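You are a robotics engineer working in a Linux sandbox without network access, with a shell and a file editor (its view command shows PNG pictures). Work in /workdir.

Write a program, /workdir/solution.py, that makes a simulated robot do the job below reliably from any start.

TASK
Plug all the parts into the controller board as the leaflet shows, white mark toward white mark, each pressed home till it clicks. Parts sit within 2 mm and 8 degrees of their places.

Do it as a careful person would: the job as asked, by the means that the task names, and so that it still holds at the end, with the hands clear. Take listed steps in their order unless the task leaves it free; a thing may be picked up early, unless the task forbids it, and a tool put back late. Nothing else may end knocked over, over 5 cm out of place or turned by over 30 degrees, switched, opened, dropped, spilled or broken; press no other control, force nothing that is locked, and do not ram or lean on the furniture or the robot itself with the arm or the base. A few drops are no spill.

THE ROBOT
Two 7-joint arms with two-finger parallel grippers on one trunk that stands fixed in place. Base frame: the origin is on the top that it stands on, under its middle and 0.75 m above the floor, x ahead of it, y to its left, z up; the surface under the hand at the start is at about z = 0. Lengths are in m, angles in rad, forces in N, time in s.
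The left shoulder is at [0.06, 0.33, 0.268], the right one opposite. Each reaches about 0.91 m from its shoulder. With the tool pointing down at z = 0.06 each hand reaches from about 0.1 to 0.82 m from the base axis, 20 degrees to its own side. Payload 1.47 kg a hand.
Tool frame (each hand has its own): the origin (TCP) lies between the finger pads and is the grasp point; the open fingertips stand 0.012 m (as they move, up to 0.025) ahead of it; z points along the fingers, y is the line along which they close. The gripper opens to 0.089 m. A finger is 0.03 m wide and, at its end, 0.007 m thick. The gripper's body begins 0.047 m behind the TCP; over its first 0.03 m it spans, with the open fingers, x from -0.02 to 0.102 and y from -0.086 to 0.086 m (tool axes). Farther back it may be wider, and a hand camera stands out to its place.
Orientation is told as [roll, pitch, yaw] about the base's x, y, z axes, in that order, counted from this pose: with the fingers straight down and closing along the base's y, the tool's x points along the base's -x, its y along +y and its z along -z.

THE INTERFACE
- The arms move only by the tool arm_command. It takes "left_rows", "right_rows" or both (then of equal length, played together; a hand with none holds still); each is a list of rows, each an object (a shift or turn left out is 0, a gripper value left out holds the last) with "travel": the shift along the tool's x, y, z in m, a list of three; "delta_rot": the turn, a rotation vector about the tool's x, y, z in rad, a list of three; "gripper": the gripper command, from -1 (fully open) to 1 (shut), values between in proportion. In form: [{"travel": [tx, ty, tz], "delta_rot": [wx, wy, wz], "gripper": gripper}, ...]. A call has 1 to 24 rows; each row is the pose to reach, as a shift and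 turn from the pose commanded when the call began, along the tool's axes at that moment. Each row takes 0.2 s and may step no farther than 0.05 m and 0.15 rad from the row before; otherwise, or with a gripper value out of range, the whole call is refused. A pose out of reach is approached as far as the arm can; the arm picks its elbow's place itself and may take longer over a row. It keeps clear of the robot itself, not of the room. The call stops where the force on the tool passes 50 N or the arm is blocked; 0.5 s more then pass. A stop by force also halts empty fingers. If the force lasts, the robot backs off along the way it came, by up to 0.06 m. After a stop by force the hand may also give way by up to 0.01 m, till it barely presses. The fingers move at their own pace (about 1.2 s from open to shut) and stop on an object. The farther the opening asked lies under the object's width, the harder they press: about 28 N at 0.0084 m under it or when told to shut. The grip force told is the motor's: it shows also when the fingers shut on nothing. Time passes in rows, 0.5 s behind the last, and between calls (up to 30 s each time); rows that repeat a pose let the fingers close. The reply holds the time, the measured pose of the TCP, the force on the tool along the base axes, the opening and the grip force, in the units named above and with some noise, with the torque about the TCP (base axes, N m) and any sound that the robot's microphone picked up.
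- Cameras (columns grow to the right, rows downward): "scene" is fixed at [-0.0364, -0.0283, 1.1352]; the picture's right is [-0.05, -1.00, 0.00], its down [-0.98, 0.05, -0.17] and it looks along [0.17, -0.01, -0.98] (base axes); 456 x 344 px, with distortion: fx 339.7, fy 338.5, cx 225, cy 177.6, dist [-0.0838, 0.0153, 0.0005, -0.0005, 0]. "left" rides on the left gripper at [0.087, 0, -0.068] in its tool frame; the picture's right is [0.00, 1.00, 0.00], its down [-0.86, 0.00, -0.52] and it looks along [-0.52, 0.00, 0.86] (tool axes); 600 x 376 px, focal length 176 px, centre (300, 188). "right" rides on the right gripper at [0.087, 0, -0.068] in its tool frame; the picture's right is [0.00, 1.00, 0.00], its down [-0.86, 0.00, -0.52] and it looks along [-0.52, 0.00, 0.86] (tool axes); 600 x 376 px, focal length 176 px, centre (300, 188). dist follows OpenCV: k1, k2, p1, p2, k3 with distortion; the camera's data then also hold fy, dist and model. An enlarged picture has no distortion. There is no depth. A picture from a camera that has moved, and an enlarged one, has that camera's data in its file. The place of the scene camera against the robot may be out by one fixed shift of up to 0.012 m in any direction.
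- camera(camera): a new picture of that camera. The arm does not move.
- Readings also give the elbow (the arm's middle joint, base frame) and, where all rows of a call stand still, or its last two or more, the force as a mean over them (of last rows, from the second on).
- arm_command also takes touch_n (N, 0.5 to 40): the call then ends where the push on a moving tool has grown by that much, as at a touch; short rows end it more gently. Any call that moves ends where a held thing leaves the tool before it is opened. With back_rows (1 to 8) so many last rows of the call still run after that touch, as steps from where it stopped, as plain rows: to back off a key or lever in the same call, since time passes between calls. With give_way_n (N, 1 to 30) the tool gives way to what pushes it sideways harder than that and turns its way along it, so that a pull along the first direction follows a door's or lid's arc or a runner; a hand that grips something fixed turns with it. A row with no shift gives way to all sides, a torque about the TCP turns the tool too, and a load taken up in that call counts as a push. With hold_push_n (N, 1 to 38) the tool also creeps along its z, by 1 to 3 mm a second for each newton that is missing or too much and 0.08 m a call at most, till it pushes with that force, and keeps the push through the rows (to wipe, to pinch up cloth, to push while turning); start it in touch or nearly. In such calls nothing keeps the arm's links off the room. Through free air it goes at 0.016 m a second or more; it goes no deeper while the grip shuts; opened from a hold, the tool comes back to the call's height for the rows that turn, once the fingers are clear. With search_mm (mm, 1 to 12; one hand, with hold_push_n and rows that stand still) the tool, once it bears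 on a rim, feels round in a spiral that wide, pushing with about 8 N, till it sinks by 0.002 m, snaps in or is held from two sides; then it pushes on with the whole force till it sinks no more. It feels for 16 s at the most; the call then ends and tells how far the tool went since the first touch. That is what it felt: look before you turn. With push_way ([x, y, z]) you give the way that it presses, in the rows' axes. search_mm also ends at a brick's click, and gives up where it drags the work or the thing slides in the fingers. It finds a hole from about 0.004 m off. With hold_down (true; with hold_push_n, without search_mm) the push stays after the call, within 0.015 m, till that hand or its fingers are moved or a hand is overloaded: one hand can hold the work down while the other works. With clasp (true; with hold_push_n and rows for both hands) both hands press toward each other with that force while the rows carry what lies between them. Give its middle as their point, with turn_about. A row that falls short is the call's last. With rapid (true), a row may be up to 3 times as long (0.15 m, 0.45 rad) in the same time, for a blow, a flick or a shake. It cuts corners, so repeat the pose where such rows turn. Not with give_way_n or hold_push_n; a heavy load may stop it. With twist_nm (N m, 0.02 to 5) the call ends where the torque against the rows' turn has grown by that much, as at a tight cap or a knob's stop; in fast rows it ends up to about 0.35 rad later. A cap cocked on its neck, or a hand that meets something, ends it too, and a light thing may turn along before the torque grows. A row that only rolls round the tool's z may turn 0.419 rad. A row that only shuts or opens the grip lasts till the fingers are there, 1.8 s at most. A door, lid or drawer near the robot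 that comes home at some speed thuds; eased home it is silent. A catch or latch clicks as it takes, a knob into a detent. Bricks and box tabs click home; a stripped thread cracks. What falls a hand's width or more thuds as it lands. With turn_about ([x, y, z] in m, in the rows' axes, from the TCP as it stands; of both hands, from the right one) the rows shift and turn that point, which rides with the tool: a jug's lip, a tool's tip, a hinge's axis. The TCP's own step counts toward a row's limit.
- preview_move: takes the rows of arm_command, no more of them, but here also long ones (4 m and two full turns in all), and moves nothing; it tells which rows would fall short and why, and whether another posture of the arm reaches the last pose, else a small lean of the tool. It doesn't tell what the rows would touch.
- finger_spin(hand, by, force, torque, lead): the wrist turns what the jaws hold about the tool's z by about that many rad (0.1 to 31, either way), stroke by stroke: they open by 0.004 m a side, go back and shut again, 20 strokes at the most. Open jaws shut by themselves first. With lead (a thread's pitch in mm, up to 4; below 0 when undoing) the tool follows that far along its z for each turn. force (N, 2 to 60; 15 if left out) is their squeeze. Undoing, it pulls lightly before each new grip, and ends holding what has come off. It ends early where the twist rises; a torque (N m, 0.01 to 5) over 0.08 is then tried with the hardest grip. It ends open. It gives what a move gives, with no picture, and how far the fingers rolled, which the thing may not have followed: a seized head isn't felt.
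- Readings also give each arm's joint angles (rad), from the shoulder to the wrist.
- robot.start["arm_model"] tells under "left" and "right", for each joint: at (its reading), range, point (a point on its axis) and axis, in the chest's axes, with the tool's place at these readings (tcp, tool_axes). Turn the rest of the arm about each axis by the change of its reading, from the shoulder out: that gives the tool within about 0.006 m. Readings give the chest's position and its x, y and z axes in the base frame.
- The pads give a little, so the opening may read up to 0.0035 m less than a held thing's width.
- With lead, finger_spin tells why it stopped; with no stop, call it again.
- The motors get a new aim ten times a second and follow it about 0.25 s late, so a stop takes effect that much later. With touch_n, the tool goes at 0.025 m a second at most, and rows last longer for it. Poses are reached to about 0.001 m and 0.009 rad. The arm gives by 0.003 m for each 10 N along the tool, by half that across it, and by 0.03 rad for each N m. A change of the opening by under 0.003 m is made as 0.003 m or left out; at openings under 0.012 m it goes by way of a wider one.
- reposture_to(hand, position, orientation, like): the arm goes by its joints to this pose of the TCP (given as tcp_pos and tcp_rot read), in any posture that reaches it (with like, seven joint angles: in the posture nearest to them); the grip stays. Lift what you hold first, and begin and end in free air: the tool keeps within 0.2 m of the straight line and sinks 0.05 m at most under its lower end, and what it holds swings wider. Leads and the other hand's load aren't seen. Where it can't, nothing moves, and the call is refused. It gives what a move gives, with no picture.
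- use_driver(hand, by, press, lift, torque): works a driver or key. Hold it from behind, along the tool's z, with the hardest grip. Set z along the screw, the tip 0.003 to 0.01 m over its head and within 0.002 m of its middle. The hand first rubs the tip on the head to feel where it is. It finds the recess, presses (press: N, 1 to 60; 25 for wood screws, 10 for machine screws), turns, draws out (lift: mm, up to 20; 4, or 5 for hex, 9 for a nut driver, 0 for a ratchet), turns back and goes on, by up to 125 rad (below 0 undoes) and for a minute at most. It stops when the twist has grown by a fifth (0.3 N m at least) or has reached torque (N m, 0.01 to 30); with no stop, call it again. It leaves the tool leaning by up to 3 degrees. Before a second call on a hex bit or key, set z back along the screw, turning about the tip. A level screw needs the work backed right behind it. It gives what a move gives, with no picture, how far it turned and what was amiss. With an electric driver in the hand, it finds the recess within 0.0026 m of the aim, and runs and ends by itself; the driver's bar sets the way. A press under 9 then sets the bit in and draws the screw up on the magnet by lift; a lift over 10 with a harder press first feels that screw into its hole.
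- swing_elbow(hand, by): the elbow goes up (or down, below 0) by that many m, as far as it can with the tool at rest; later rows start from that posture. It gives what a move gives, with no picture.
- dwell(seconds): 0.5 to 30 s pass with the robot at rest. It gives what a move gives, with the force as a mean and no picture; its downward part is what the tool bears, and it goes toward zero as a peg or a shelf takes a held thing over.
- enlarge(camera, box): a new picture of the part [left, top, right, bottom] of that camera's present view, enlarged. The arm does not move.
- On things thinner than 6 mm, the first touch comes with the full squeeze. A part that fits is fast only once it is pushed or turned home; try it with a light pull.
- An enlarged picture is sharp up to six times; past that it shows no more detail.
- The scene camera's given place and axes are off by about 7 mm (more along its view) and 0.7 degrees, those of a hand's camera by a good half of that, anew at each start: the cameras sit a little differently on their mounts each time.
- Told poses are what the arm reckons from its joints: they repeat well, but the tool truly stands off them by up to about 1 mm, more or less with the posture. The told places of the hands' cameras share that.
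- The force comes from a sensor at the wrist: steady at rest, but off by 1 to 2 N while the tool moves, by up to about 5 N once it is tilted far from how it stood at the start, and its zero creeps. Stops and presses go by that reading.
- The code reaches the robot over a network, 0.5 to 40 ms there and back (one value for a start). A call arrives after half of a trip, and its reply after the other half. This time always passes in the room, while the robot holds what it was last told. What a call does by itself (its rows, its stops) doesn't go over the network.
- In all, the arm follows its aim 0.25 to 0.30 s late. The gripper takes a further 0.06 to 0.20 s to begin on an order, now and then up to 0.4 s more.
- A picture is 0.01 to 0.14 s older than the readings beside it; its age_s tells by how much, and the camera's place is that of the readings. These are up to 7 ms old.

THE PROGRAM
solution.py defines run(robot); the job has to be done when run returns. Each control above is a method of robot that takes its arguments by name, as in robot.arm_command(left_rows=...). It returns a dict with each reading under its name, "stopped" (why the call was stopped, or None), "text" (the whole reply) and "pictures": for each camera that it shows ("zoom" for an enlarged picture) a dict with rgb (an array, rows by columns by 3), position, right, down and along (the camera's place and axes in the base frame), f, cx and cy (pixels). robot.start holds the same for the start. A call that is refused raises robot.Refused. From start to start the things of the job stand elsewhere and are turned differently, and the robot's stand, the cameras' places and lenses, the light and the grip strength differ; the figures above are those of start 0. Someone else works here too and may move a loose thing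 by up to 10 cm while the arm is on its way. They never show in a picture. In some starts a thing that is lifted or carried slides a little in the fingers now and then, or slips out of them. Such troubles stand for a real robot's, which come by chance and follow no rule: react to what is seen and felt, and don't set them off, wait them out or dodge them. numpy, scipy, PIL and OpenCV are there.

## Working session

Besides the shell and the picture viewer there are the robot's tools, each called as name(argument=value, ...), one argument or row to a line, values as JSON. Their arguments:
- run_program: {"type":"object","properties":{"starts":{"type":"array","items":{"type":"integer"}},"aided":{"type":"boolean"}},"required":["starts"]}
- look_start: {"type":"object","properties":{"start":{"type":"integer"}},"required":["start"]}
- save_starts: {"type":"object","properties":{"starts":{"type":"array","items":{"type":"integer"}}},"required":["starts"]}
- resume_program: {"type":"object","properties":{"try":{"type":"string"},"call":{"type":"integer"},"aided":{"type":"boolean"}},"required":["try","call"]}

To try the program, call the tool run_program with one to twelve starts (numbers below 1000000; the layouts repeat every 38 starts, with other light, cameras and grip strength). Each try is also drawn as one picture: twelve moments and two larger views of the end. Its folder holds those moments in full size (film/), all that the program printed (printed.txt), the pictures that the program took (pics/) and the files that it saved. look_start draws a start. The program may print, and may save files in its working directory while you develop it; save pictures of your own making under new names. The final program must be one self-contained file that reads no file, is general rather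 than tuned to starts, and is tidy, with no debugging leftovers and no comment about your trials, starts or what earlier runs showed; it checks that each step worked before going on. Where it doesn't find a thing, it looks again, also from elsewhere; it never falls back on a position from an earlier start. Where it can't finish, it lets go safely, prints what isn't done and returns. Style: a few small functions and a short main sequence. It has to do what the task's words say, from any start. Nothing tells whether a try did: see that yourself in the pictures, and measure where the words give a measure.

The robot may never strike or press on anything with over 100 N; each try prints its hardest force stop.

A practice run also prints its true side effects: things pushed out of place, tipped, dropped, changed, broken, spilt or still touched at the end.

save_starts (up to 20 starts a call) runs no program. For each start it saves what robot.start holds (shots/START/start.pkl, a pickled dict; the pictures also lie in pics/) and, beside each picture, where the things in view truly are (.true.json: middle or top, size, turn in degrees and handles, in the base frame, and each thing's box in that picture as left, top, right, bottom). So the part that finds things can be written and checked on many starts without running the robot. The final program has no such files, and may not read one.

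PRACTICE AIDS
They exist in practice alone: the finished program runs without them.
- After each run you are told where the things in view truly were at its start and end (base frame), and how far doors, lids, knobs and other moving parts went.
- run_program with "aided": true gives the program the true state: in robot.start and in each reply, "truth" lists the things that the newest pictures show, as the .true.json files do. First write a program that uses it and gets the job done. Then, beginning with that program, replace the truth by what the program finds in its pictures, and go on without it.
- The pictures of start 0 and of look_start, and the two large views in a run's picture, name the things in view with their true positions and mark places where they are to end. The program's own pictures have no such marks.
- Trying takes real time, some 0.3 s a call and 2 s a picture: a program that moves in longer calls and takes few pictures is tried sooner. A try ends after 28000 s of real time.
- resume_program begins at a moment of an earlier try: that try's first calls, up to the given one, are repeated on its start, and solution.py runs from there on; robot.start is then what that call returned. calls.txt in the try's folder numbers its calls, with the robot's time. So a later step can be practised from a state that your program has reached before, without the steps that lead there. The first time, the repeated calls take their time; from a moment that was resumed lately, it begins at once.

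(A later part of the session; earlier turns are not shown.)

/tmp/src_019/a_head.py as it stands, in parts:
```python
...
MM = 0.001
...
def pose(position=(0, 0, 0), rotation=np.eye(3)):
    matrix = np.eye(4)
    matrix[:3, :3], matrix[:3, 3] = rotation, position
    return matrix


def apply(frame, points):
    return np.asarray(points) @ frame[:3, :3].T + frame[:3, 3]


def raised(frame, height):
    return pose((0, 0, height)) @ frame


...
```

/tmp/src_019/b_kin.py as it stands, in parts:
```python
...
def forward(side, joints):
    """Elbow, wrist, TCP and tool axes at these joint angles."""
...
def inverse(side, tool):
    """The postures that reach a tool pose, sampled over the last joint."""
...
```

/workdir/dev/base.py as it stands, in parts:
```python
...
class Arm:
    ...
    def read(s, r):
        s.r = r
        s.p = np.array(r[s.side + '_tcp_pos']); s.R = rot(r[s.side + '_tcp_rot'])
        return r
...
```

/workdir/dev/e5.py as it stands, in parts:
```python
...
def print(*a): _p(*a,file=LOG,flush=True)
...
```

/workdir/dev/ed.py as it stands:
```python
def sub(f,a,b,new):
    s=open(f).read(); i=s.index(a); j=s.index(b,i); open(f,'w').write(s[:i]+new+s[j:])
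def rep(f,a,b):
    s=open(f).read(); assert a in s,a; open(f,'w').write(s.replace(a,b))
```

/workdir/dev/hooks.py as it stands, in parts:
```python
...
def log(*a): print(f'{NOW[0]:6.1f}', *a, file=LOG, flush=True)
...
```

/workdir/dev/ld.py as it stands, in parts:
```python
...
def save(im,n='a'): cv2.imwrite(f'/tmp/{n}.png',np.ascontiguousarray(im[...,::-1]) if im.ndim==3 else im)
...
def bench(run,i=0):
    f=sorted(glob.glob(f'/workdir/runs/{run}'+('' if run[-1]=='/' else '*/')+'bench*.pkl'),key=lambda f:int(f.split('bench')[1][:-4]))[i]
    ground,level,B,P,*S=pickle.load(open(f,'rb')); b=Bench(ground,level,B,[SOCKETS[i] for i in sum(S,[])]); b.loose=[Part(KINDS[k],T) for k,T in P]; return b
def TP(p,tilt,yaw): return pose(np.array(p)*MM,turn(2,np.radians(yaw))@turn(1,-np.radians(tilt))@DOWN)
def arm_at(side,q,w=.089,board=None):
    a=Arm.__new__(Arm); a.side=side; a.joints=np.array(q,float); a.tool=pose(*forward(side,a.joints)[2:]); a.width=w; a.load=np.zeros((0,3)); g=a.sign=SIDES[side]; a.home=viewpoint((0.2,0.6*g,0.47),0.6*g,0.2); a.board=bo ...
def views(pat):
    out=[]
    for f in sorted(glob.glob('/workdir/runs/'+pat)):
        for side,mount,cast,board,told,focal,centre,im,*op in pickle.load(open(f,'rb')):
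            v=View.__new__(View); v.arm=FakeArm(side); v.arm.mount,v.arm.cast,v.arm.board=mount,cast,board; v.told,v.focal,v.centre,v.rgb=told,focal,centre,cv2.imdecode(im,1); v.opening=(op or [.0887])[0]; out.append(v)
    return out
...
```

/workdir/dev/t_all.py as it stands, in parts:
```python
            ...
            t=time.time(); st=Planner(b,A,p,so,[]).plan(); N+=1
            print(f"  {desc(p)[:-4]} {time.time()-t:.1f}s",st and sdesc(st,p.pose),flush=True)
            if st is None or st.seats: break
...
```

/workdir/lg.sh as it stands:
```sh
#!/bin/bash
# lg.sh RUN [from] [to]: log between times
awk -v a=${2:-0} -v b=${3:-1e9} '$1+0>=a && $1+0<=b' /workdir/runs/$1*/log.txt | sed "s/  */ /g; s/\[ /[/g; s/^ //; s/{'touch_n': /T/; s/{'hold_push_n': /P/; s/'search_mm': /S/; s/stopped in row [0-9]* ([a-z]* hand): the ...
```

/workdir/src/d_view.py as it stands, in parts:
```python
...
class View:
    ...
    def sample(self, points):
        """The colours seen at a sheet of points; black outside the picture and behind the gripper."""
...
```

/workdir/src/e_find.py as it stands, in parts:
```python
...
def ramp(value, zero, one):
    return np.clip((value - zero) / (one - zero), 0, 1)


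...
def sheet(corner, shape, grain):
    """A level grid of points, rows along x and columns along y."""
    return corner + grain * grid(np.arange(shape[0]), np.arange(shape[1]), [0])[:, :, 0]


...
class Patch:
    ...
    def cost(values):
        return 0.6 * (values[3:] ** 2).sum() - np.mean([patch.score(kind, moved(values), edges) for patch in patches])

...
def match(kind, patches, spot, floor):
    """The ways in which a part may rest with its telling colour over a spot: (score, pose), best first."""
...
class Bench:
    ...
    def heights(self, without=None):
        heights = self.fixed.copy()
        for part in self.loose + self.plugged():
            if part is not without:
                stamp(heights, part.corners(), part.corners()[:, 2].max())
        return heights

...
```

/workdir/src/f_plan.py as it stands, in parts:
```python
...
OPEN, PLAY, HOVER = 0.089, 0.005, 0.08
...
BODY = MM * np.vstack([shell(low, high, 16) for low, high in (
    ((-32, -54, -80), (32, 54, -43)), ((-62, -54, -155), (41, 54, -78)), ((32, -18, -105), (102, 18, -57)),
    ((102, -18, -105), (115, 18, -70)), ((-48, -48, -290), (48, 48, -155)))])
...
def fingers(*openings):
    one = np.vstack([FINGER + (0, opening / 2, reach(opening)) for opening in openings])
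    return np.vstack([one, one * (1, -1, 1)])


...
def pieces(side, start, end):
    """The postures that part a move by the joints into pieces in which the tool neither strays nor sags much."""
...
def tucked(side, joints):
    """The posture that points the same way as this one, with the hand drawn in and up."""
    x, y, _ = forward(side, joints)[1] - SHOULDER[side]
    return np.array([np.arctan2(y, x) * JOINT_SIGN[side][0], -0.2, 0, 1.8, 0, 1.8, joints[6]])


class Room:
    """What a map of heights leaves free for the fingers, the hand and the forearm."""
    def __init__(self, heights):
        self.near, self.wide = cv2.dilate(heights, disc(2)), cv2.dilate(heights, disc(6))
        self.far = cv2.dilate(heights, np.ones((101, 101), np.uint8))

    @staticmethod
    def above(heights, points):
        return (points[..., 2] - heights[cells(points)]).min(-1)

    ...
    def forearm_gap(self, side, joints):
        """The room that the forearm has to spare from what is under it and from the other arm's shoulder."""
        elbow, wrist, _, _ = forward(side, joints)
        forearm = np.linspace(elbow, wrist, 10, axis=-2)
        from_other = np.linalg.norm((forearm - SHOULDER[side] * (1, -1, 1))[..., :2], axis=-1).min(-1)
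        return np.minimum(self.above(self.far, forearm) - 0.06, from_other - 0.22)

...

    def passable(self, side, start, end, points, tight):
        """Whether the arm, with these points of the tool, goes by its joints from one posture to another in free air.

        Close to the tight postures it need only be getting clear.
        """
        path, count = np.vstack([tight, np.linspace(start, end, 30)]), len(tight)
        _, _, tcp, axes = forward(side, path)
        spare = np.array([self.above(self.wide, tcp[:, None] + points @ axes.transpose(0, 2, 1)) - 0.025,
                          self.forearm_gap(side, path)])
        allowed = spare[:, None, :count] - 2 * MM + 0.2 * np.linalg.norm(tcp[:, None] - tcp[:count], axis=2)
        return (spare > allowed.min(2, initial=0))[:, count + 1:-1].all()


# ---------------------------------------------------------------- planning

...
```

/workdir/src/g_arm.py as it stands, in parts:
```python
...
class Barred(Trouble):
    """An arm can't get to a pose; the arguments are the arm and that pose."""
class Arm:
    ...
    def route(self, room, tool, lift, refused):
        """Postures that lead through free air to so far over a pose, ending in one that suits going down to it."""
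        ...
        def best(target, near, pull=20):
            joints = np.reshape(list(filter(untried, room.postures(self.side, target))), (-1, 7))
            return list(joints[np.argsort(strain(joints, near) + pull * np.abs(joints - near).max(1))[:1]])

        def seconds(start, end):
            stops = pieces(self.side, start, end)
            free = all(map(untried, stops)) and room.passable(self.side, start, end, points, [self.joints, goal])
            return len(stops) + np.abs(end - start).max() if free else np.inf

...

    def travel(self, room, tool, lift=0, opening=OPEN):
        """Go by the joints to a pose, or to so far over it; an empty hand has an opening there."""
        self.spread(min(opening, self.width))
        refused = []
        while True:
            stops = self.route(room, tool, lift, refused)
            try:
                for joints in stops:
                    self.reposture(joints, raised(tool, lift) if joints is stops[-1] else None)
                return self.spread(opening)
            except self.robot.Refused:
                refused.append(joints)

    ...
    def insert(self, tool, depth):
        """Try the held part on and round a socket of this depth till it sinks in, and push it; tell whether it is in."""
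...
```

View /tmp/a.png

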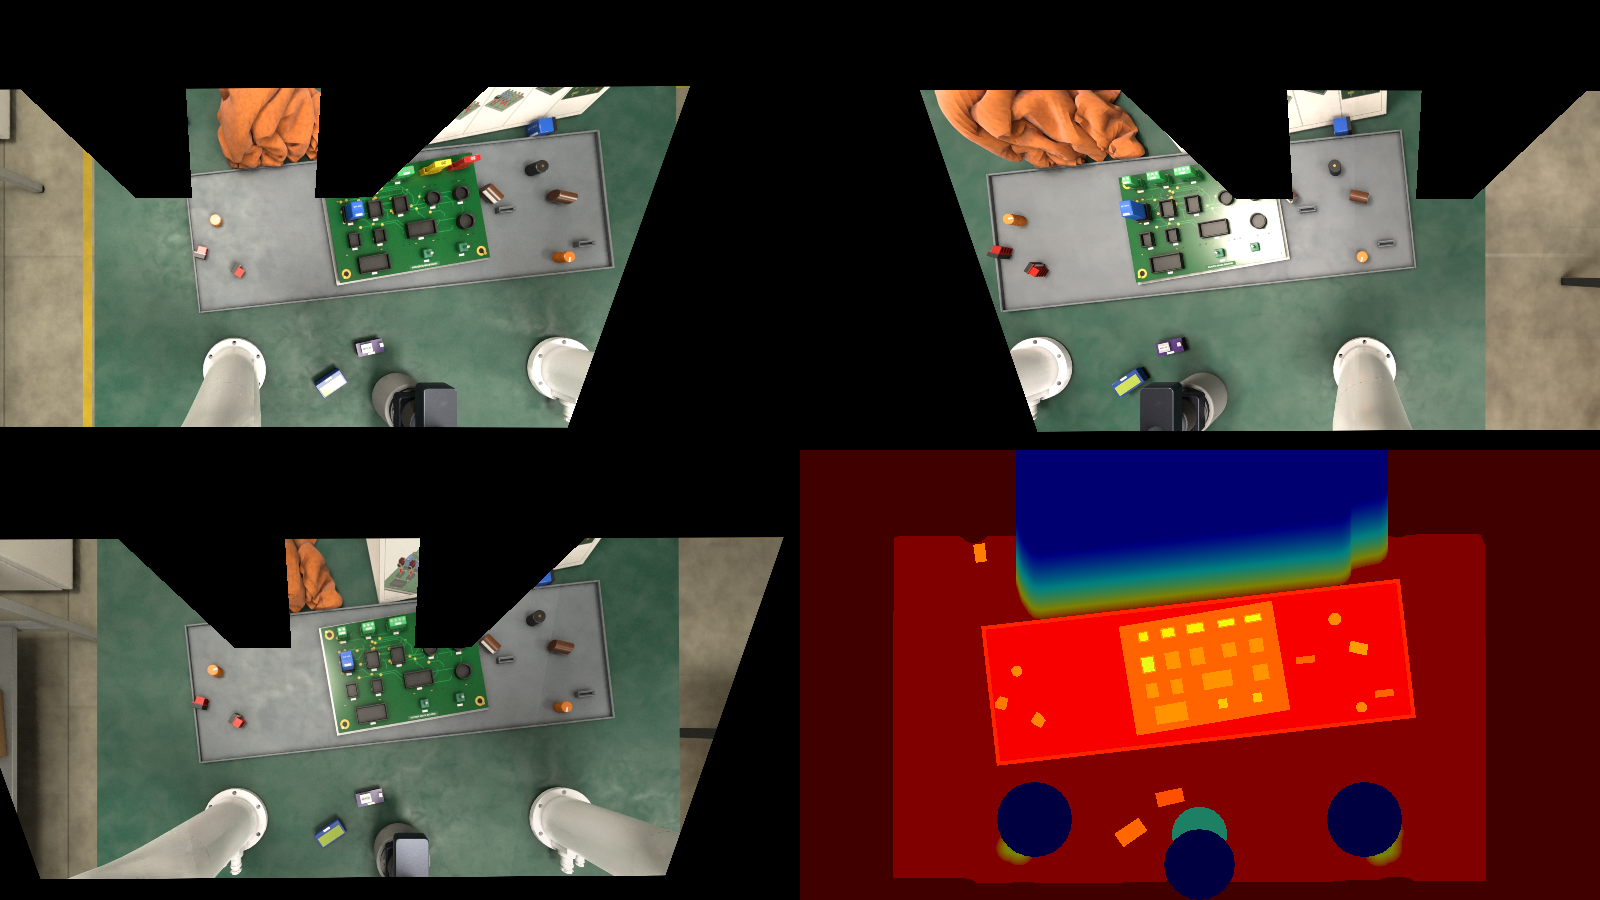

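```bash
cd /workdir && W=175 ./lg.sh 020_start11 2483 3180 | grep -E "PLAN|INSPECT|SEEK|!!|TAKE|w 0.0|TOUCH|REFUSED" | grep -v "rep [lr].*w 0.0" | uniq | sed 's/stops so far.*//' | head -70; for t in 2595 2694 2797 3042 3098 3175 3230; do grep -A7 "^$t.* SEEK" runs/020_start11/log.txt | grep "motor driver \["; done
```

```text
2487.4 #1973 r [316.5 92.8 131.1] F [-1.3 -1.8 1.2] w 0.0 
2490.3 #1975 r [316.3 93.9 77.8] F [-1.4 -1.9 1. ] w 0.0 T5} 
2492.4 #1976 r [316.6 94.2 69.5] F [-1.4 -1.9 1.9] w 0.0 T4} TOUCH | TOUCH 
2495.0 #1977 r [316.6 94.6 67.9] F [-1.1 -2.2 18.8] w 0.0 P20} heard: snap | 
2497.6 #1978 r [315.2 91.6 68.3] F [-0.4 -0.7 3.9] w 0.0 P3} 
2498.8 #1979 r [314.8 91.4 147.5] F [-1. -2.1 1.2] w 0.0 
2498.8 PLAN 12.9s motor driver left c 15.4 w 17.0 ([330.5 409.7 40.3] tilt -22 yaw -52) -> spot ([379.1 487.8 33.4] tilt 12 yaw 127)
2524.7 INSPECT v61 0.4s True motor driver [328.1 408.9 15.1] tilt 113 dir -49 up x m 215 q [1.5] TRUE motor driver err [-1.9 1.9 -1.9] yaw 39.0 tilt 135
2531.1 INSPECT v62 0.9s True motor driver [329. 407.5 13.7] tilt 114 dir -49 up x m 103 q [1.3 1.4] TRUE motor driver err [-1. 0.5 -3.3] yaw 39.0 tilt 135
2531.1 PLAN 5.6s motor driver left c 14.9 w 22.6 ([343.1 405.2 38.2] tilt -0 yaw -139) -> spot ([401.5 211.1 43.3] tilt -0 yaw 101)
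2542.1 INSPECT v63 1.2s True motor driver [329. 406.9 14.4] tilt 115 dir -48 up x m 81 q [1.4 1.3 1.2] TRUE motor driver err [-1. -0.1 -2.6] yaw 39.0 tilt 135
2542.1 PLAN 6.0s motor driver left c 14.8 w 22.6 ([343.5 404.8 38.6] tilt 1 yaw -138) -> spot ([506.8 431.6 38.2] tilt 0 yaw 72)
2542.1 TAKE motor driver
2558.2 !! take Lost the motor driver was not gripped
2558.2 !! advance Lost the motor driver was not gripped
2595.1 SEEK 15s 5 board [361.7 -10.5 17. ]
2595.1 PLAN 1.3s motor driver left c 12.4 w 16.0 ([346.4 388.7 36.7] tilt 38 yaw 131) -> spot ([377.7 317.1 36.9] tilt -60 yaw 70)
2622.0 INSPECT v64 0.5s True motor driver [330.2 406.2 16.3] tilt 0 dir 135 up z m 56 q [1.5] TRUE motor driver err [0.2 -0.8 -0.7] yaw 41.0 tilt 135
2627.2 INSPECT v65 0.9s True motor driver [329.5 407.5 15. ] tilt 115 dir -45 up x m 263 q [1.2 1.3] TRUE motor driver err [-0.5 0.5 -2. ] yaw 41.0 tilt 135
2627.2 PLAN 8.1s motor driver left c 14.9 w 22.6 ([340.3 401.4 40.6] tilt 13 yaw -135) -> spot ([508.7 476.7 39.7] tilt 15 yaw 75)
2639.5 INSPECT v66 1.5s True motor driver [328. 406.7 15.1] tilt 125 dir -46 up x m 150 q [1.8 1. 1.2] TRUE motor driver err [-2. -0.3 -1.9] yaw 41.0 tilt 135
2639.5 PLAN 6.0s motor driver left c 15.8 w 22.6 ([342. 395.6 40.3] tilt 16 yaw -136) -> spot ([368.9 219.5 47.3] tilt 15 yaw 106)
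2639.5 TAKE motor driver
2652.9 #2072 l [342.2 396.8 42. ] F [1. 1.8 0.9] w 32.3 T7} TOUCH | TOUCH 
2655.2 !! take Lost the motor driver was not gripped
2655.2 !! advance Lost the motor driver was not gripped
2694.2 SEEK 17s 6 board [362. -10.5 17. ]
2694.2 PLAN 28.3s motor driver left c 18.9 w 15.5 ([350.6 388.8 41.5] tilt 31 yaw 139) -> spot ([486.3 485. 36. ] tilt -60 yaw -11)
2733.1 INSPECT v67 0.5s True motor driver [331. 404.3 16.3] tilt 180 dir 139 up z m 139 q [1.5] TRUE motor driver err [-1. 0.3 -0.7] yaw 48.0 tilt 180
2738.8 INSPECT v68 0.8s True motor driver [330.7 404.4 16.2] tilt 180 dir 142 up z m 128 q [1.1 1.4] TRUE motor driver err [-1.3 0.4 -0.8] yaw 48.0 tilt 180
2738.8 PLAN 20.3s motor driver left c 20.5 w 17.0 ([314.3 418.8 36.2] tilt -60 yaw 139) -> spot ([479.5 486.2 33.4] tilt 30 yaw 169)
2764.1 REFUSED  [-2.3 -0.7 1.2 2.9 1.4 1.8 -2.8] [314.3 418.8 116.2]
2764.1 REFUSED  [-2.4 -1.1 1.3 2.9 1.5 2.1 -2.9] [314.3 418.8 116.2]
2766.7 REFUSED  [-2.5 -1.6 1.4 2.9 1.7 2.6 -2.9] [314.3 418.8 116.2]
2773.4 INSPECT v69 1.1s False motor driver [331. 403.5 16.7] tilt 179 dir 155 up z m 89 q [0.5 1. 1.2] TRUE motor driver err [-1. -0.5 -0.3] yaw 48.0 tilt 180
2773.4 !! advance Lost the motor driver is not where it was
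2797.3 SEEK 17s 6 board [361.9 -10.6 17. ]
2797.3 PLAN 35.6s motor driver left c 20.3 w 21.0 ([346.2 423.2 39.9] tilt 46 yaw -129) -> spot ([405.5 486.2 32.2] tilt -45 yaw -9)
2836.0 INSPECT v70 0.5s True motor driver [331. 404.1 16.3] tilt 180 dir 136 up z m 57 q [1.2] TRUE motor driver err [-1. 0.1 -0.7] yaw 48.0 tilt 180
2841.7 INSPECT v71 0.9s True motor driver [331. 404.3 16.1] tilt 178 dir 56 up z m 158 q [1.1 1.2] TRUE motor driver err [-1. 0.3 -0.9] yaw 48.0 tilt 180
2849.9 INSPECT v72 1.6s True motor driver [330.8 404.5 16.1] tilt 178 dir 29 up z m 170 q [1.1 1. 1.2] TRUE motor driver err [-1.2 0.5 -0.9] yaw 48.0 tilt 180
2849.9 PLAN 11.4s motor driver left c 20.9 w 17.0 ([314.1 418.7 35.7] tilt -60 yaw 138) -> spot ([449.4 496. 33.3] tilt 30 yaw 168)
2867.4 REFUSED  [-2.3 -0.7 1.3 2.9 1.4 1.8 -2.9] [314.1 418.7 115.7]
2869.8 REFUSED  [-2.6 -1.7 1.4 2.9 1.8 2.8 -2.9] [314.1 418.7 115.7]
2875.0 INSPECT v73 1.7s True motor driver [331.4 403.7 16.3] tilt 180 dir 179 up z m 163 q [0.5 1.1 0.9 1. ] TRUE motor driver err [-0.6 -0.3 -0.7] yaw 48.0 tilt 180
2875.0 PLAN 22.3s motor driver left c 18.7 w 17.0 ([315.1 418.1 36.2] tilt -60 yaw 139) -> spot ([449.4 496.1 33.4] tilt 30 yaw 169)
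2875.0 TAKE motor driver
2914.1 #2241 l [449.5 496.2 34.3] F [0.6 0.9 -0.2] w 16.7 T5} TOUCH | TOUCH 
2916.4 PLAN 1.9s motor driver left c 10.0 w 15.0 ([402.7 505.4 27.6] tilt -60 yaw 169) -> spot ([435.2 495.2 39.1] tilt 30 yaw -161)
2924.8 INSPECT v74 0.4s True motor driver [428. 499.8 11.3] tilt 0 dir -11 up z m 16 q [1.3] TRUE motor driver err [-1. -0.2 0.3] yaw 79.0 tilt 97
2933.1 INSPECT v75 0.7s True motor driver [427. 500.6 11.2] tilt 98 dir 168 up x m 56 q [1.4 1. ] TRUE motor driver err [-2. 0.6 0.2] yaw 79.0 tilt 97
2937.9 INSPECT v76 1.1s True motor driver [428. 501.2 11.2] tilt 98 dir 167 up x m 128 q [1.7 1.1 1. ] TRUE motor driver err [-1. 1.2 0.2] yaw 79.0 tilt 97
2937.9 PLAN 2.0s motor driver left c 11.4 w 17.0 ([406.8 505.9 27.7] tilt -59 yaw 167) -> spot ([438.3 495.7 30.7] tilt 38 yaw -163)
2947.2 INSPECT v77 1.3s True motor driver [428.1 500.1 11.2] tilt 98 dir 169 up x m 73 q [1.2 1.5 1.2 1.1] TRUE motor driver err [-0.9 0.1 0.2] yaw 79.0 tilt 97
2947.2 PLAN 1.8s motor driver left c 9.9 w 17.0 ([406.8 504.5 27.7] tilt -60 yaw 169) -> spot ([438.2 496.1 30.7] tilt 38 yaw -161)
2947.2 TAKE motor driver
2968.8 #2264 l [437.7 495.1 31.9] F [-0.2 1.4 0.2] w 16.7 T5} TOUCH | TOUCH 
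2970.9 PLAN 0.3s motor driver left c 0.3 w 17.0 ([420. 490. 29.2] tilt -0 yaw -161) -> SEAT ([325.1 44. 50.2] tilt -0 yaw 10)
2976.1 INSPECT v78 0.4s True motor driver [418.8 489.7 11.3] tilt 0 dir -162 up z m 269 q [2.2] TRUE motor driver err [-1.2 0.7 -0.7] yaw 109.0 tilt 0
2982.1 INSPECT v79 0.6s True motor driver [418.6 489.7 11.3] tilt 0 dir -162 up z m 160 q [1.6 2.2] TRUE motor driver err [-1.4 0.7 -0.7] yaw 109.0 tilt 0
2986.7 INSPECT v80 1.0s True motor driver [418.6 489.9 11.3] tilt 0 dir -160 up z m 186 q [2.1 1.6 2.1] TRUE motor driver err [-1.4 0.9 -0.7] yaw 109.0 tilt 0
2986.7 PLAN 0.2s motor driver left c 0.3 w 17.0 ([418.6 489.9 31.7] tilt -0 yaw -160) -> SEAT ([325.1 44. 52.7] tilt -0 yaw 10)
2991.8 INSPECT v81 1.3s True motor driver [418.6 489.8 11.3] tilt 0 dir -161 up z m 207 q [2.2 2.1 1.6 2.1] TRUE motor driver err [-1.4 0.8 -0.7] yaw 109.0 tilt 0
2991.8 PLAN 0.3s motor driver left c -1.3 w 17.0 ([418.6 489.8 29.2] tilt -0 yaw -161) -> SEAT ([325.1 44. 50.2] tilt -0 yaw 10)
2991.8 TAKE motor driver
3008.7 #2290 l [324.9 44.8 87.2] F [0.9 -0.1 0.2] w 0.0 T5} stopped in row 2 (left hand): the held thing left the tool 
3008.7 !! insert Lost a part has slipped out of the fingers
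3009.7 #2291 l [324.9 45. 129.7] F [0.4 0.5 0.9] w 0.0 
3010.5 #2292 l [325. 44.8 130. ] F [0.5 0.2 0.9] w 0.0 
3010.5 !! advance Lost a part has slipped out of the fingers
2595.1      motor driver [330.6 407.5  11.8] tilt 98 dir -50 up y m 3
2694.2      motor driver [330.7 404.2  15.3] tilt 177 dir -155 up z m 74
2797.3      motor driver [330.7 404.9  14.3] tilt 178 dir 159 up z m 86
3098.9      motor driver [333.   45.9  25.7] tilt 120 dir 9 up x m 19
```

```bash
cd /workdir && cat > /tmp/t.py <<'E'
exec(open('dev/ld.py').read())
rows=[]
for t in (3042,3098,48):
    V=views(f'020_start11/survey{t}.pkl'); B=V[0].arm.board; c=apply(B,(-.005,.06,.012))
    rows.append(np.hstack([v.sample(sheet(c-(.05,.05,0),(333,333),.0003))[::-1,::-1] for v in V]))
save(np.vstack(rows))
E
timeout 300 python /tmp/t.py; W=175 ./lg.sh 020_start11 3098 3140 | sed 's/stops so far.*//'
```

```text
3098.9 SEEK 18s 6 board [361.7 -10.7 17. ]
3098.9 PLAN 6.7s motor driver right c 15.7 w 22.6 ([348.7 45.2 52.3] tilt 0 yaw 99) -> spot ([298.8 202.8 47.3] tilt 0 yaw -81)
3127.5 #2418 rep r [348. 45.5 131.7] F [-2.2 -2.2 1.3] w 88.7 [0.4 0.5 0.4 1.7 0.1 1.4 2.2] 
3128.5 INSPECT v83 0.5s True motor driver [332.3 33.3 34.3] tilt 180 dir -170 up z m 60 q [0.6] TRUE motor driver err [-16.7 -13.7 5.3] yaw -82.0 tilt 180
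3133.4 #2421 rep r [325.6 75.5 146.4] F [-2.3 -2.7 1.6] w 88.7 [0.7 0.2 0.3 2.1 -0. 0.9 -0.7] 
3134.5 INSPECT v84 1.0s True motor driver [327. 42.1 24.2] tilt 118 dir -61 up y m 13 q [1. 0.2] TRUE motor driver err [-22. -4.9 -4.8] yaw -82.0 tilt 180
3138.3 #2424 rep r [369.9 48.1 136.2] F [-2.4 -2.7 1. ] w 88.7 [0.8 0.2 0.1 2.1 -0. 0.9 0.8] 
3139.3 INSPECT v85 1.6s False motor driver [331.7 39.9 27.4] tilt 125 dir -76 up x m 2 q [0.3 0.2 0.1] TRUE motor driver err [-17.3 -7.1 -1.6] yaw -82.0 tilt 180
3139.3 !! advance Lost the motor driver is not where it was
3139.3 !! advance Lost the motor driver is not where it was
```

View /tmp/a.png

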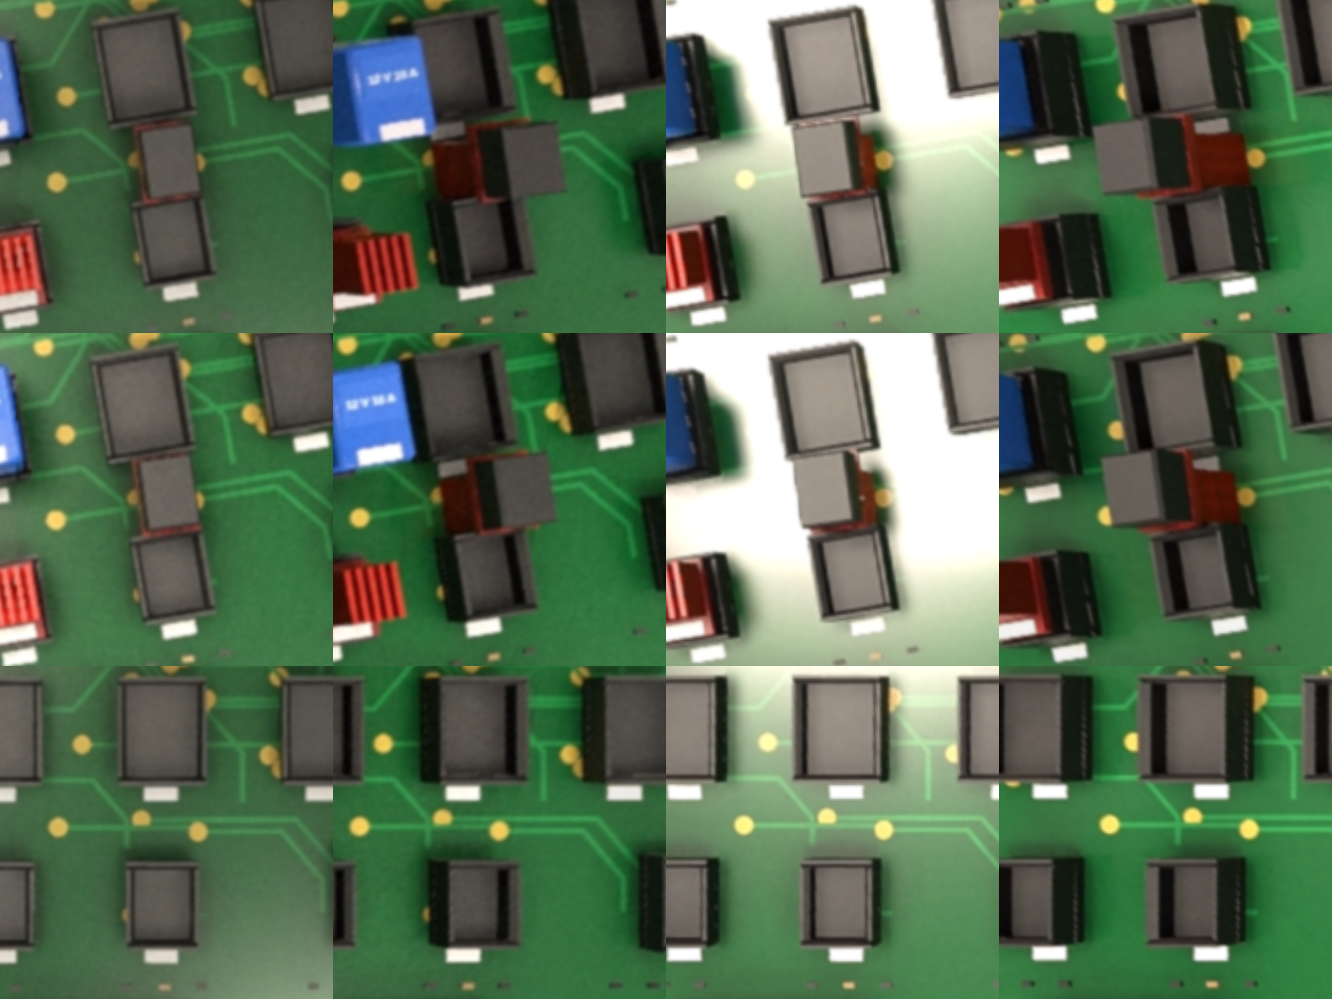

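```bash
cd /workdir && cat > /tmp/t.py <<'E'
exec(open('dev/ld.py').read())
V=views(f'020_start2/survey65.pkl'); B=V[0].arm.board; c=apply(B,(0,0,.008))
ims=[v.sample(sheet(c-(.12,.165,0),(600,825),.0004))[::-1,::-1] for v in V]
save(np.vstack([np.hstack(ims[:2]),np.hstack(ims[2:])]))
E
timeout 300 python /tmp/t.py
```

```text
(no output)
```

View /tmp/a.png

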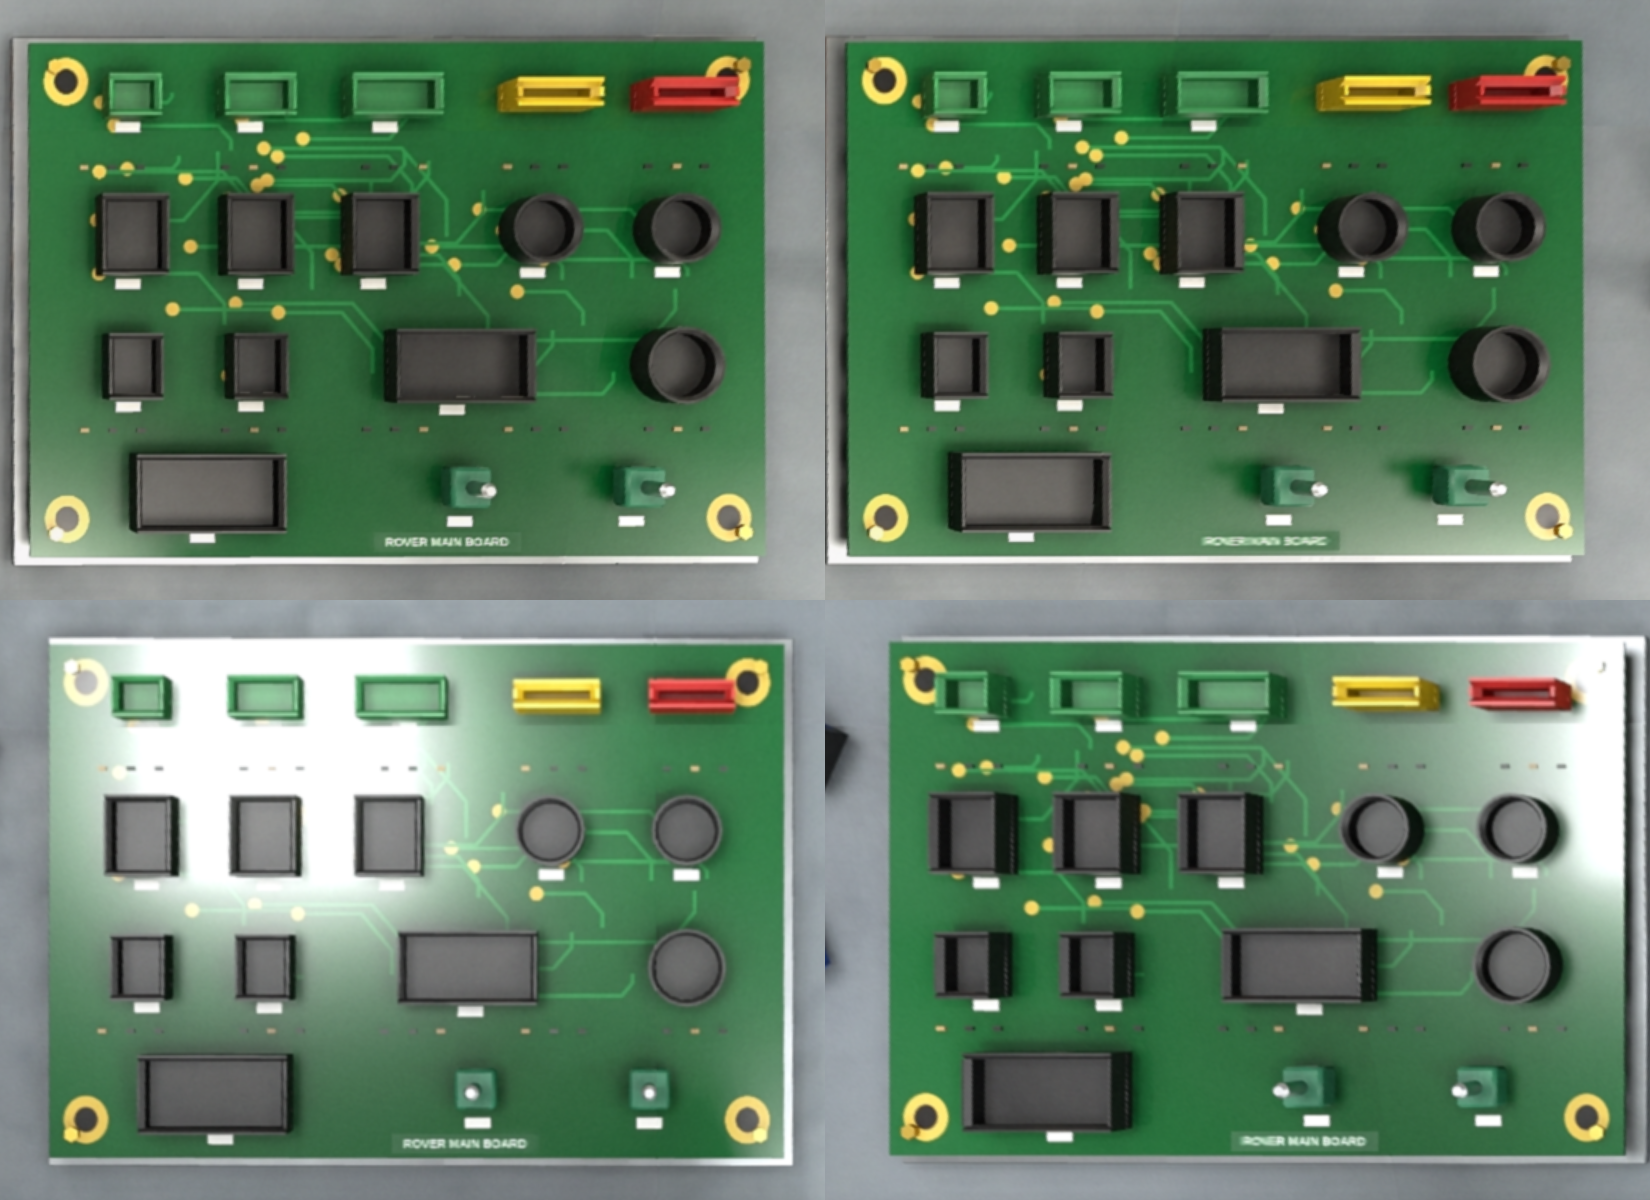

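```bash
cd /workdir && cat > dev/carry.py <<'E'
import glob,re,sys,numpy as np
for f in sum((sorted(glob.glob(f'runs/{a}/log.txt')) for a in sys.argv[1:]),[]):
    L=open(f).read().split('\n'); cur=None; out=[]; plan=''
    for l in L:
        if 'PLAN' in l: plan=l
        if 'TAKE' in l: cur=dict(plan=plan,z=[],ref=0,t=l.split()[0]); out.append(cur); continue
        if cur is None: continue
        m=re.search(r'#\d+ rep \w \[(.*?)\]',l)
        if m: cur['z'].append([float(x) for x in m[1].split()])
        if 'REFUSED' in l: cur['ref']+=1
        if re.search('PLAN|HOME|!!',l): cur=None
    out=[c for c in out if c['z']]
    print(f,len(out),'high',sum(max(z[2] for z in c['z'])>200 for c in out))
    for c in out:
        if max(z[2] for z in c['z'])>200: print('  ',re.sub(r'\s+',' ',c['plan'])[:150],'ref',c['ref'],[int(z[2]) for z in c['z']])
E
python dev/carry.py '020*'
```

```text
runs/020_start11/log.txt 31 high 12
    103.2 PLAN 2.7s 2-way plug left c 8.0 w 16.0 ([402. 304.6 38.8] tilt -50 yaw -100) -> spot ([505.9 429.3 32. ] tilt 38 yaw -160) ref 0 [375, 111]
    132.9 PLAN 0.2s 2-way plug left c -0.6 w 15.0 ([481.1 420.7 31.7] tilt -0 yaw -64) -> SEAT ([361.7 129.6 52.7] tilt -0 yaw -90) ref 0 [260, 132]
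    239.2 PLAN 0.3s 3-way plug left c -1.1 w 23.6 ([394.9 510.6 31.6] tilt -0 yaw -5) -> SEAT ([367.6 80.3 52.6] tilt -0 yaw 0) ref 0 [375, 132]
    290.7 PLAN 1.4s 4-way plug right c 11.9 w 31.2 ([ 361.3 -345.3 35.9] tilt 30 yaw 6) -> spot ([ 483.6 -449.1 27.2] tilt -60 yaw -54) ref 2 [175, 348, 422, 455, 375, 107]
    327.8 PLAN 0.2s 4-way plug right c -0.6 w 15.0 ([ 467.9 -429.1 31.7] tilt -0 yaw 36) -> SEAT ([361.4 25.6 52.7] tilt -0 yaw 90) ref 0 [262, 132]
    401.4 PLAN 15.8s yellow fuse right c 14.4 w 29.5 ([445.8 -12.4 31.3] tilt 9 yaw -11) -> spot ([ 384.3 -476.4 29.5] tilt 15 yaw -132) ref 0 [375, 110]
    723.2 PLAN 1.2s relay left c 12.4 w 28.0 ([320.5 236.3 36.1] tilt 30 yaw -16) -> spot ([505.5 479.3 29.2] tilt -60 yaw 74) ref 1 [241, 352, 293]
    806.4 PLAN 2.5s relay right c 6.8 w 28.0 ([375.7 284.4 35.9] tilt 37 yaw 15) -> spot ([149.2 195.3 28.8] tilt -53 yaw 15) ref 0 [226, 108]
    953.0 PLAN 2.4s relay right c 7.4 w 22.0 ([411.1 187.5 36.3] tilt 30 yaw 27) -> spot ([145.5 157.7 29.3] tilt -60 yaw 27) ref 0 [216, 109]
   2117.2 PLAN 3.0s capacitor left c 9.2 w 21.8 ([ 397.1 -191.7 36.1] tilt 38 yaw 46) -> spot ([ 180.5 -115.1 35.6] tilt -53 yaw -14) ref 0 [202, 115]
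   2307.8 PLAN 2.5s motor driver right c 8.8 w 16.0 ([244.3 302.2 33.1] tilt -56 yaw -122) -> spot ([148.3 201.6 33.6] tilt 38 yaw -152) ref 0 [250, 194]
   2991.8 PLAN 0.3s motor driver left c -1.3 w 17.0 ([418.6 489.8 29.2] tilt -0 yaw -161) -> SEAT ([325.1 44. 50.2] tilt -0 yaw 10) ref 0 [375, 129]
runs/020_start2/log.txt 30 high 3
    242.7 PLAN 2.6s 3-way plug right c 6.8 w 23.6 ([299.9 157.3 36.1] tilt 37 yaw 10) -> spot ([138.1 145.2 30. ] tilt -53 yaw 40) ref 0 [218, 109]
    546.8 PLAN 0.3s red fuse right c 9.3 w 27.5 ([ 310.9 -650.9 27.6] tilt -57 yaw -178) -> SEAT ([ 389.1 -291.5 46.6] tilt 30 yaw -0) ref 1 [74, 134, 191, 276, 126]
    713.4 PLAN 1.8s relay left c 7.6 w 28.0 ([316.3 15.3 44.7] tilt -45 yaw -65) -> spot ([426.1 181.9 39.4] tilt 45 yaw -155) ref 0 [375, 119]
```

```bash
cd /workdir && cp -r src /tmp/src_020 && cat dev/ed.py && python - <<'E'
import sys; sys.path.insert(0,'dev')
from ed import *
sub('src/f_plan.py','    def passable(self','# ---------------------------------------------------------------- planning','''    def passable(self, side, start, end, points, tight):
        """Whether the arm, with these points of the tool, goes by its joints from one posture to another in free air.

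        Within a hand's width of the tight postures it need only be getting clear, of low things and of tall ones.
        """
        path, count = np.vstack([tight, np.linspace(start, end, 30)]), len(tight)
        _, _, tcp, axes = forward(side, path)
        hand = tcp[:, None] + points @ axes.transpose(0, 2, 1)
        spare = np.array([self.above(self.low, hand) - 0.025, self.above(self.wide, hand) - 0.025, self.forearm_gap(side, path)])
        nearness = ramp(np.linalg.norm(tcp[:, None] - tcp[:count], axis=2), 0.12, 0)
        return (spare > (nearness * (spare[:, None, :count] - 2 * MM)).min(2, initial=0))[:, count + 1:-1].all()


''')
rep('src/f_plan.py','''        self.far = cv2.dilate(heights, np.ones((101, 101), np.uint8))
''','''        self.far, self.low = cv2.dilate(heights, np.ones((101, 101), np.uint8)), np.minimum(self.wide, 0.06)
''')
sub('src/g_arm.py','        def seconds(start, end):','    def travel(self','''        def cost(start, end):
            stops = pieces(self.side, start, end)
            if not (all(map(untried, stops)) and room.passable(self.side, start, end, points, [self.joints, goal])):
                return np.inf
            tcp = forward(self.side, np.linspace(start, end, 8))[2]
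            detour = np.linalg.norm(tcp - self.tool[:3, 3], axis=1) + np.linalg.norm(tcp - target[:3, 3], axis=1)
            risk = len(self.load) and 30 * (detour.mean() - np.linalg.norm((target - self.tool)[:3, 3]))
            return (len(stops) + np.abs(end - start).max()) * (1 + risk)

        def level(share, height):
            joints = self.joints + share * (goal - self.joints)
            return best(raised(pose((self.tool + share * (target - self.tool))[:3, 3], forward(self.side, joints)[3]), height), joints)

        points, target = np.vstack([BODY, fingers(self.width), *self.load]), raised(tool, lift)
        while (len(refused) < 8 and room.above(room.near, apply(target, points)) > 0
               and (goals := [joints for low in best(tool, self.joints, 0) for joints in best(target, low)])):
            goal = goals[0]
            over = [joints for near, low in ((self.joints, self.tool), (goal, target))
                    for height in (0.06, 0.15) for joints in best(raised(low, height), near)]
            between = [joints for share in (0.25, 0.5, 0.75) for joints in level(share, 0.03) if len(self.load)]
            drawn_in = [joints + share * (tucked(self.side, joints) - joints)
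                        for joints in np.linspace(self.joints, goal, 3) for share in (0.15, 0.4, 1)]
            nodes = [self.joints, *over, *between, *drawn_in, goal]
            costs = [[cost(start, end) if i < j else 0 for j, end in enumerate(nodes)] for i, start in enumerate(nodes)]
            _, before = dijkstra(costs, directed=False, indices=0, return_predecessors=True)
            path = [len(nodes) - 1]
            while path[0] > 0:
                path.insert(0, before[path[0]])
            if path[0] == 0:
                return [joints for i, j in pairwise(path) for joints in pieces(self.side, nodes[i], nodes[j])]
            refused.append(goal)
        raise Barred(self, tool)

''')
E
cat > dev/t_route.py <<'E'
exec(open('dev/ld.py').read())
import re
def tp(s):
    m=re.match(r'\[(.*?)\] tilt (\S+) yaw (\S+)',s); return TP([float(x) for x in m[1].split()],float(m[2]),float(m[3]))
for run in sys.argv[1:]:
    L=open(f'runs/{run}/log.txt').read().split('\n'); q={}; nb=-1; hs=[]
    for i,l in enumerate(L):
        if 'SEEK' in l: nb+=1; room=None
        m=re.search(r'rep (\w) \[.*?\] F \[.*?\] w \S+ +\[(.*?)\]',l)
        if m: q[m[1]]=np.array([float(x) for x in m[2].split()])
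        m=re.search(r'PLAN \S+ (.*) (left|right) c \S+ w (\S+) \((.*?)\) -> (\w+) \((.*?)\)',l)
        if m and 'TAKE' in L[i+1]:
            side=m[2]; T=raised(tp(m[4]),HOVER); G=tp(m[6]); J=inverse(side,T)
            if not len(J): continue
            if room is None:
                b=bench(run+'/',nb); b.loose=[]; room=Room(b.heights())
            a=arm_at(side,J[np.abs(J-q[side[0]]).max(1).argmin()],float(m[3])*MM); a.load=np.array([[0,0,.03]])
            t=time.time()
            try: R=a.route(room,G,HOVER,[])
            except Barred: print(l[:150],'BARRED'); continue
            P=np.vstack([forward(side,np.linspace(u,v,10))[2] for u,v in pairwise([a.joints,*R])])
            hs.append(P[:,2].max())
            if P[:,2].max()>.2: print(re.sub(r'\s+',' ',l)[:130],f'{time.time()-t:.1f}s',[int(forward(side,j)[2][2]*1e3) for j in R],int(P[:,2].min()*1e3),int(P[:,2].max()*1e3),np.abs(R[-1]-a.joints).round(1))
    print(run,len(hs),np.sum(np.array(hs)>.2),np.mean(hs))
E
timeout 500 python dev/t_route.py 020_start11 020_start2
```

```text
def sub(f,a,b,new):
    s=open(f).read(); i=s.index(a); j=s.index(b,i); open(f,'w').write(s[:i]+new+s[j:])
def rep(f,a,b):
    s=open(f).read(); assert a in s,a; open(f,'w').write(s.replace(a,b))
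 103.2 PLAN 2.7s 2-way plug left c 8.0 w 16.0 ([402. 304.6 38.8] tilt -50 yaw -100) -> spot ([505.9 429.3 32. ] tilt 38 yaw -160) 0.5s [147, 233, 112] 112 233 [0.3 0.6 1.1 1.  0.9 0.4 2.4]
020_start11 34 1 0.13819145054898013
 242.7 PLAN 2.6s 3-way plug right c 6.8 w 23.6 ([299.9 157.3 36.1] tilt 37 yaw 10) -> spot ([138.1 145.2 30. ] tilt -53 yaw 40) 0.6s [218, 110] 110 218 [1.1 0.6 1.2 0.9 0.9 1.3 1.1]
020_start2 30 1 0.14062087379396357
```

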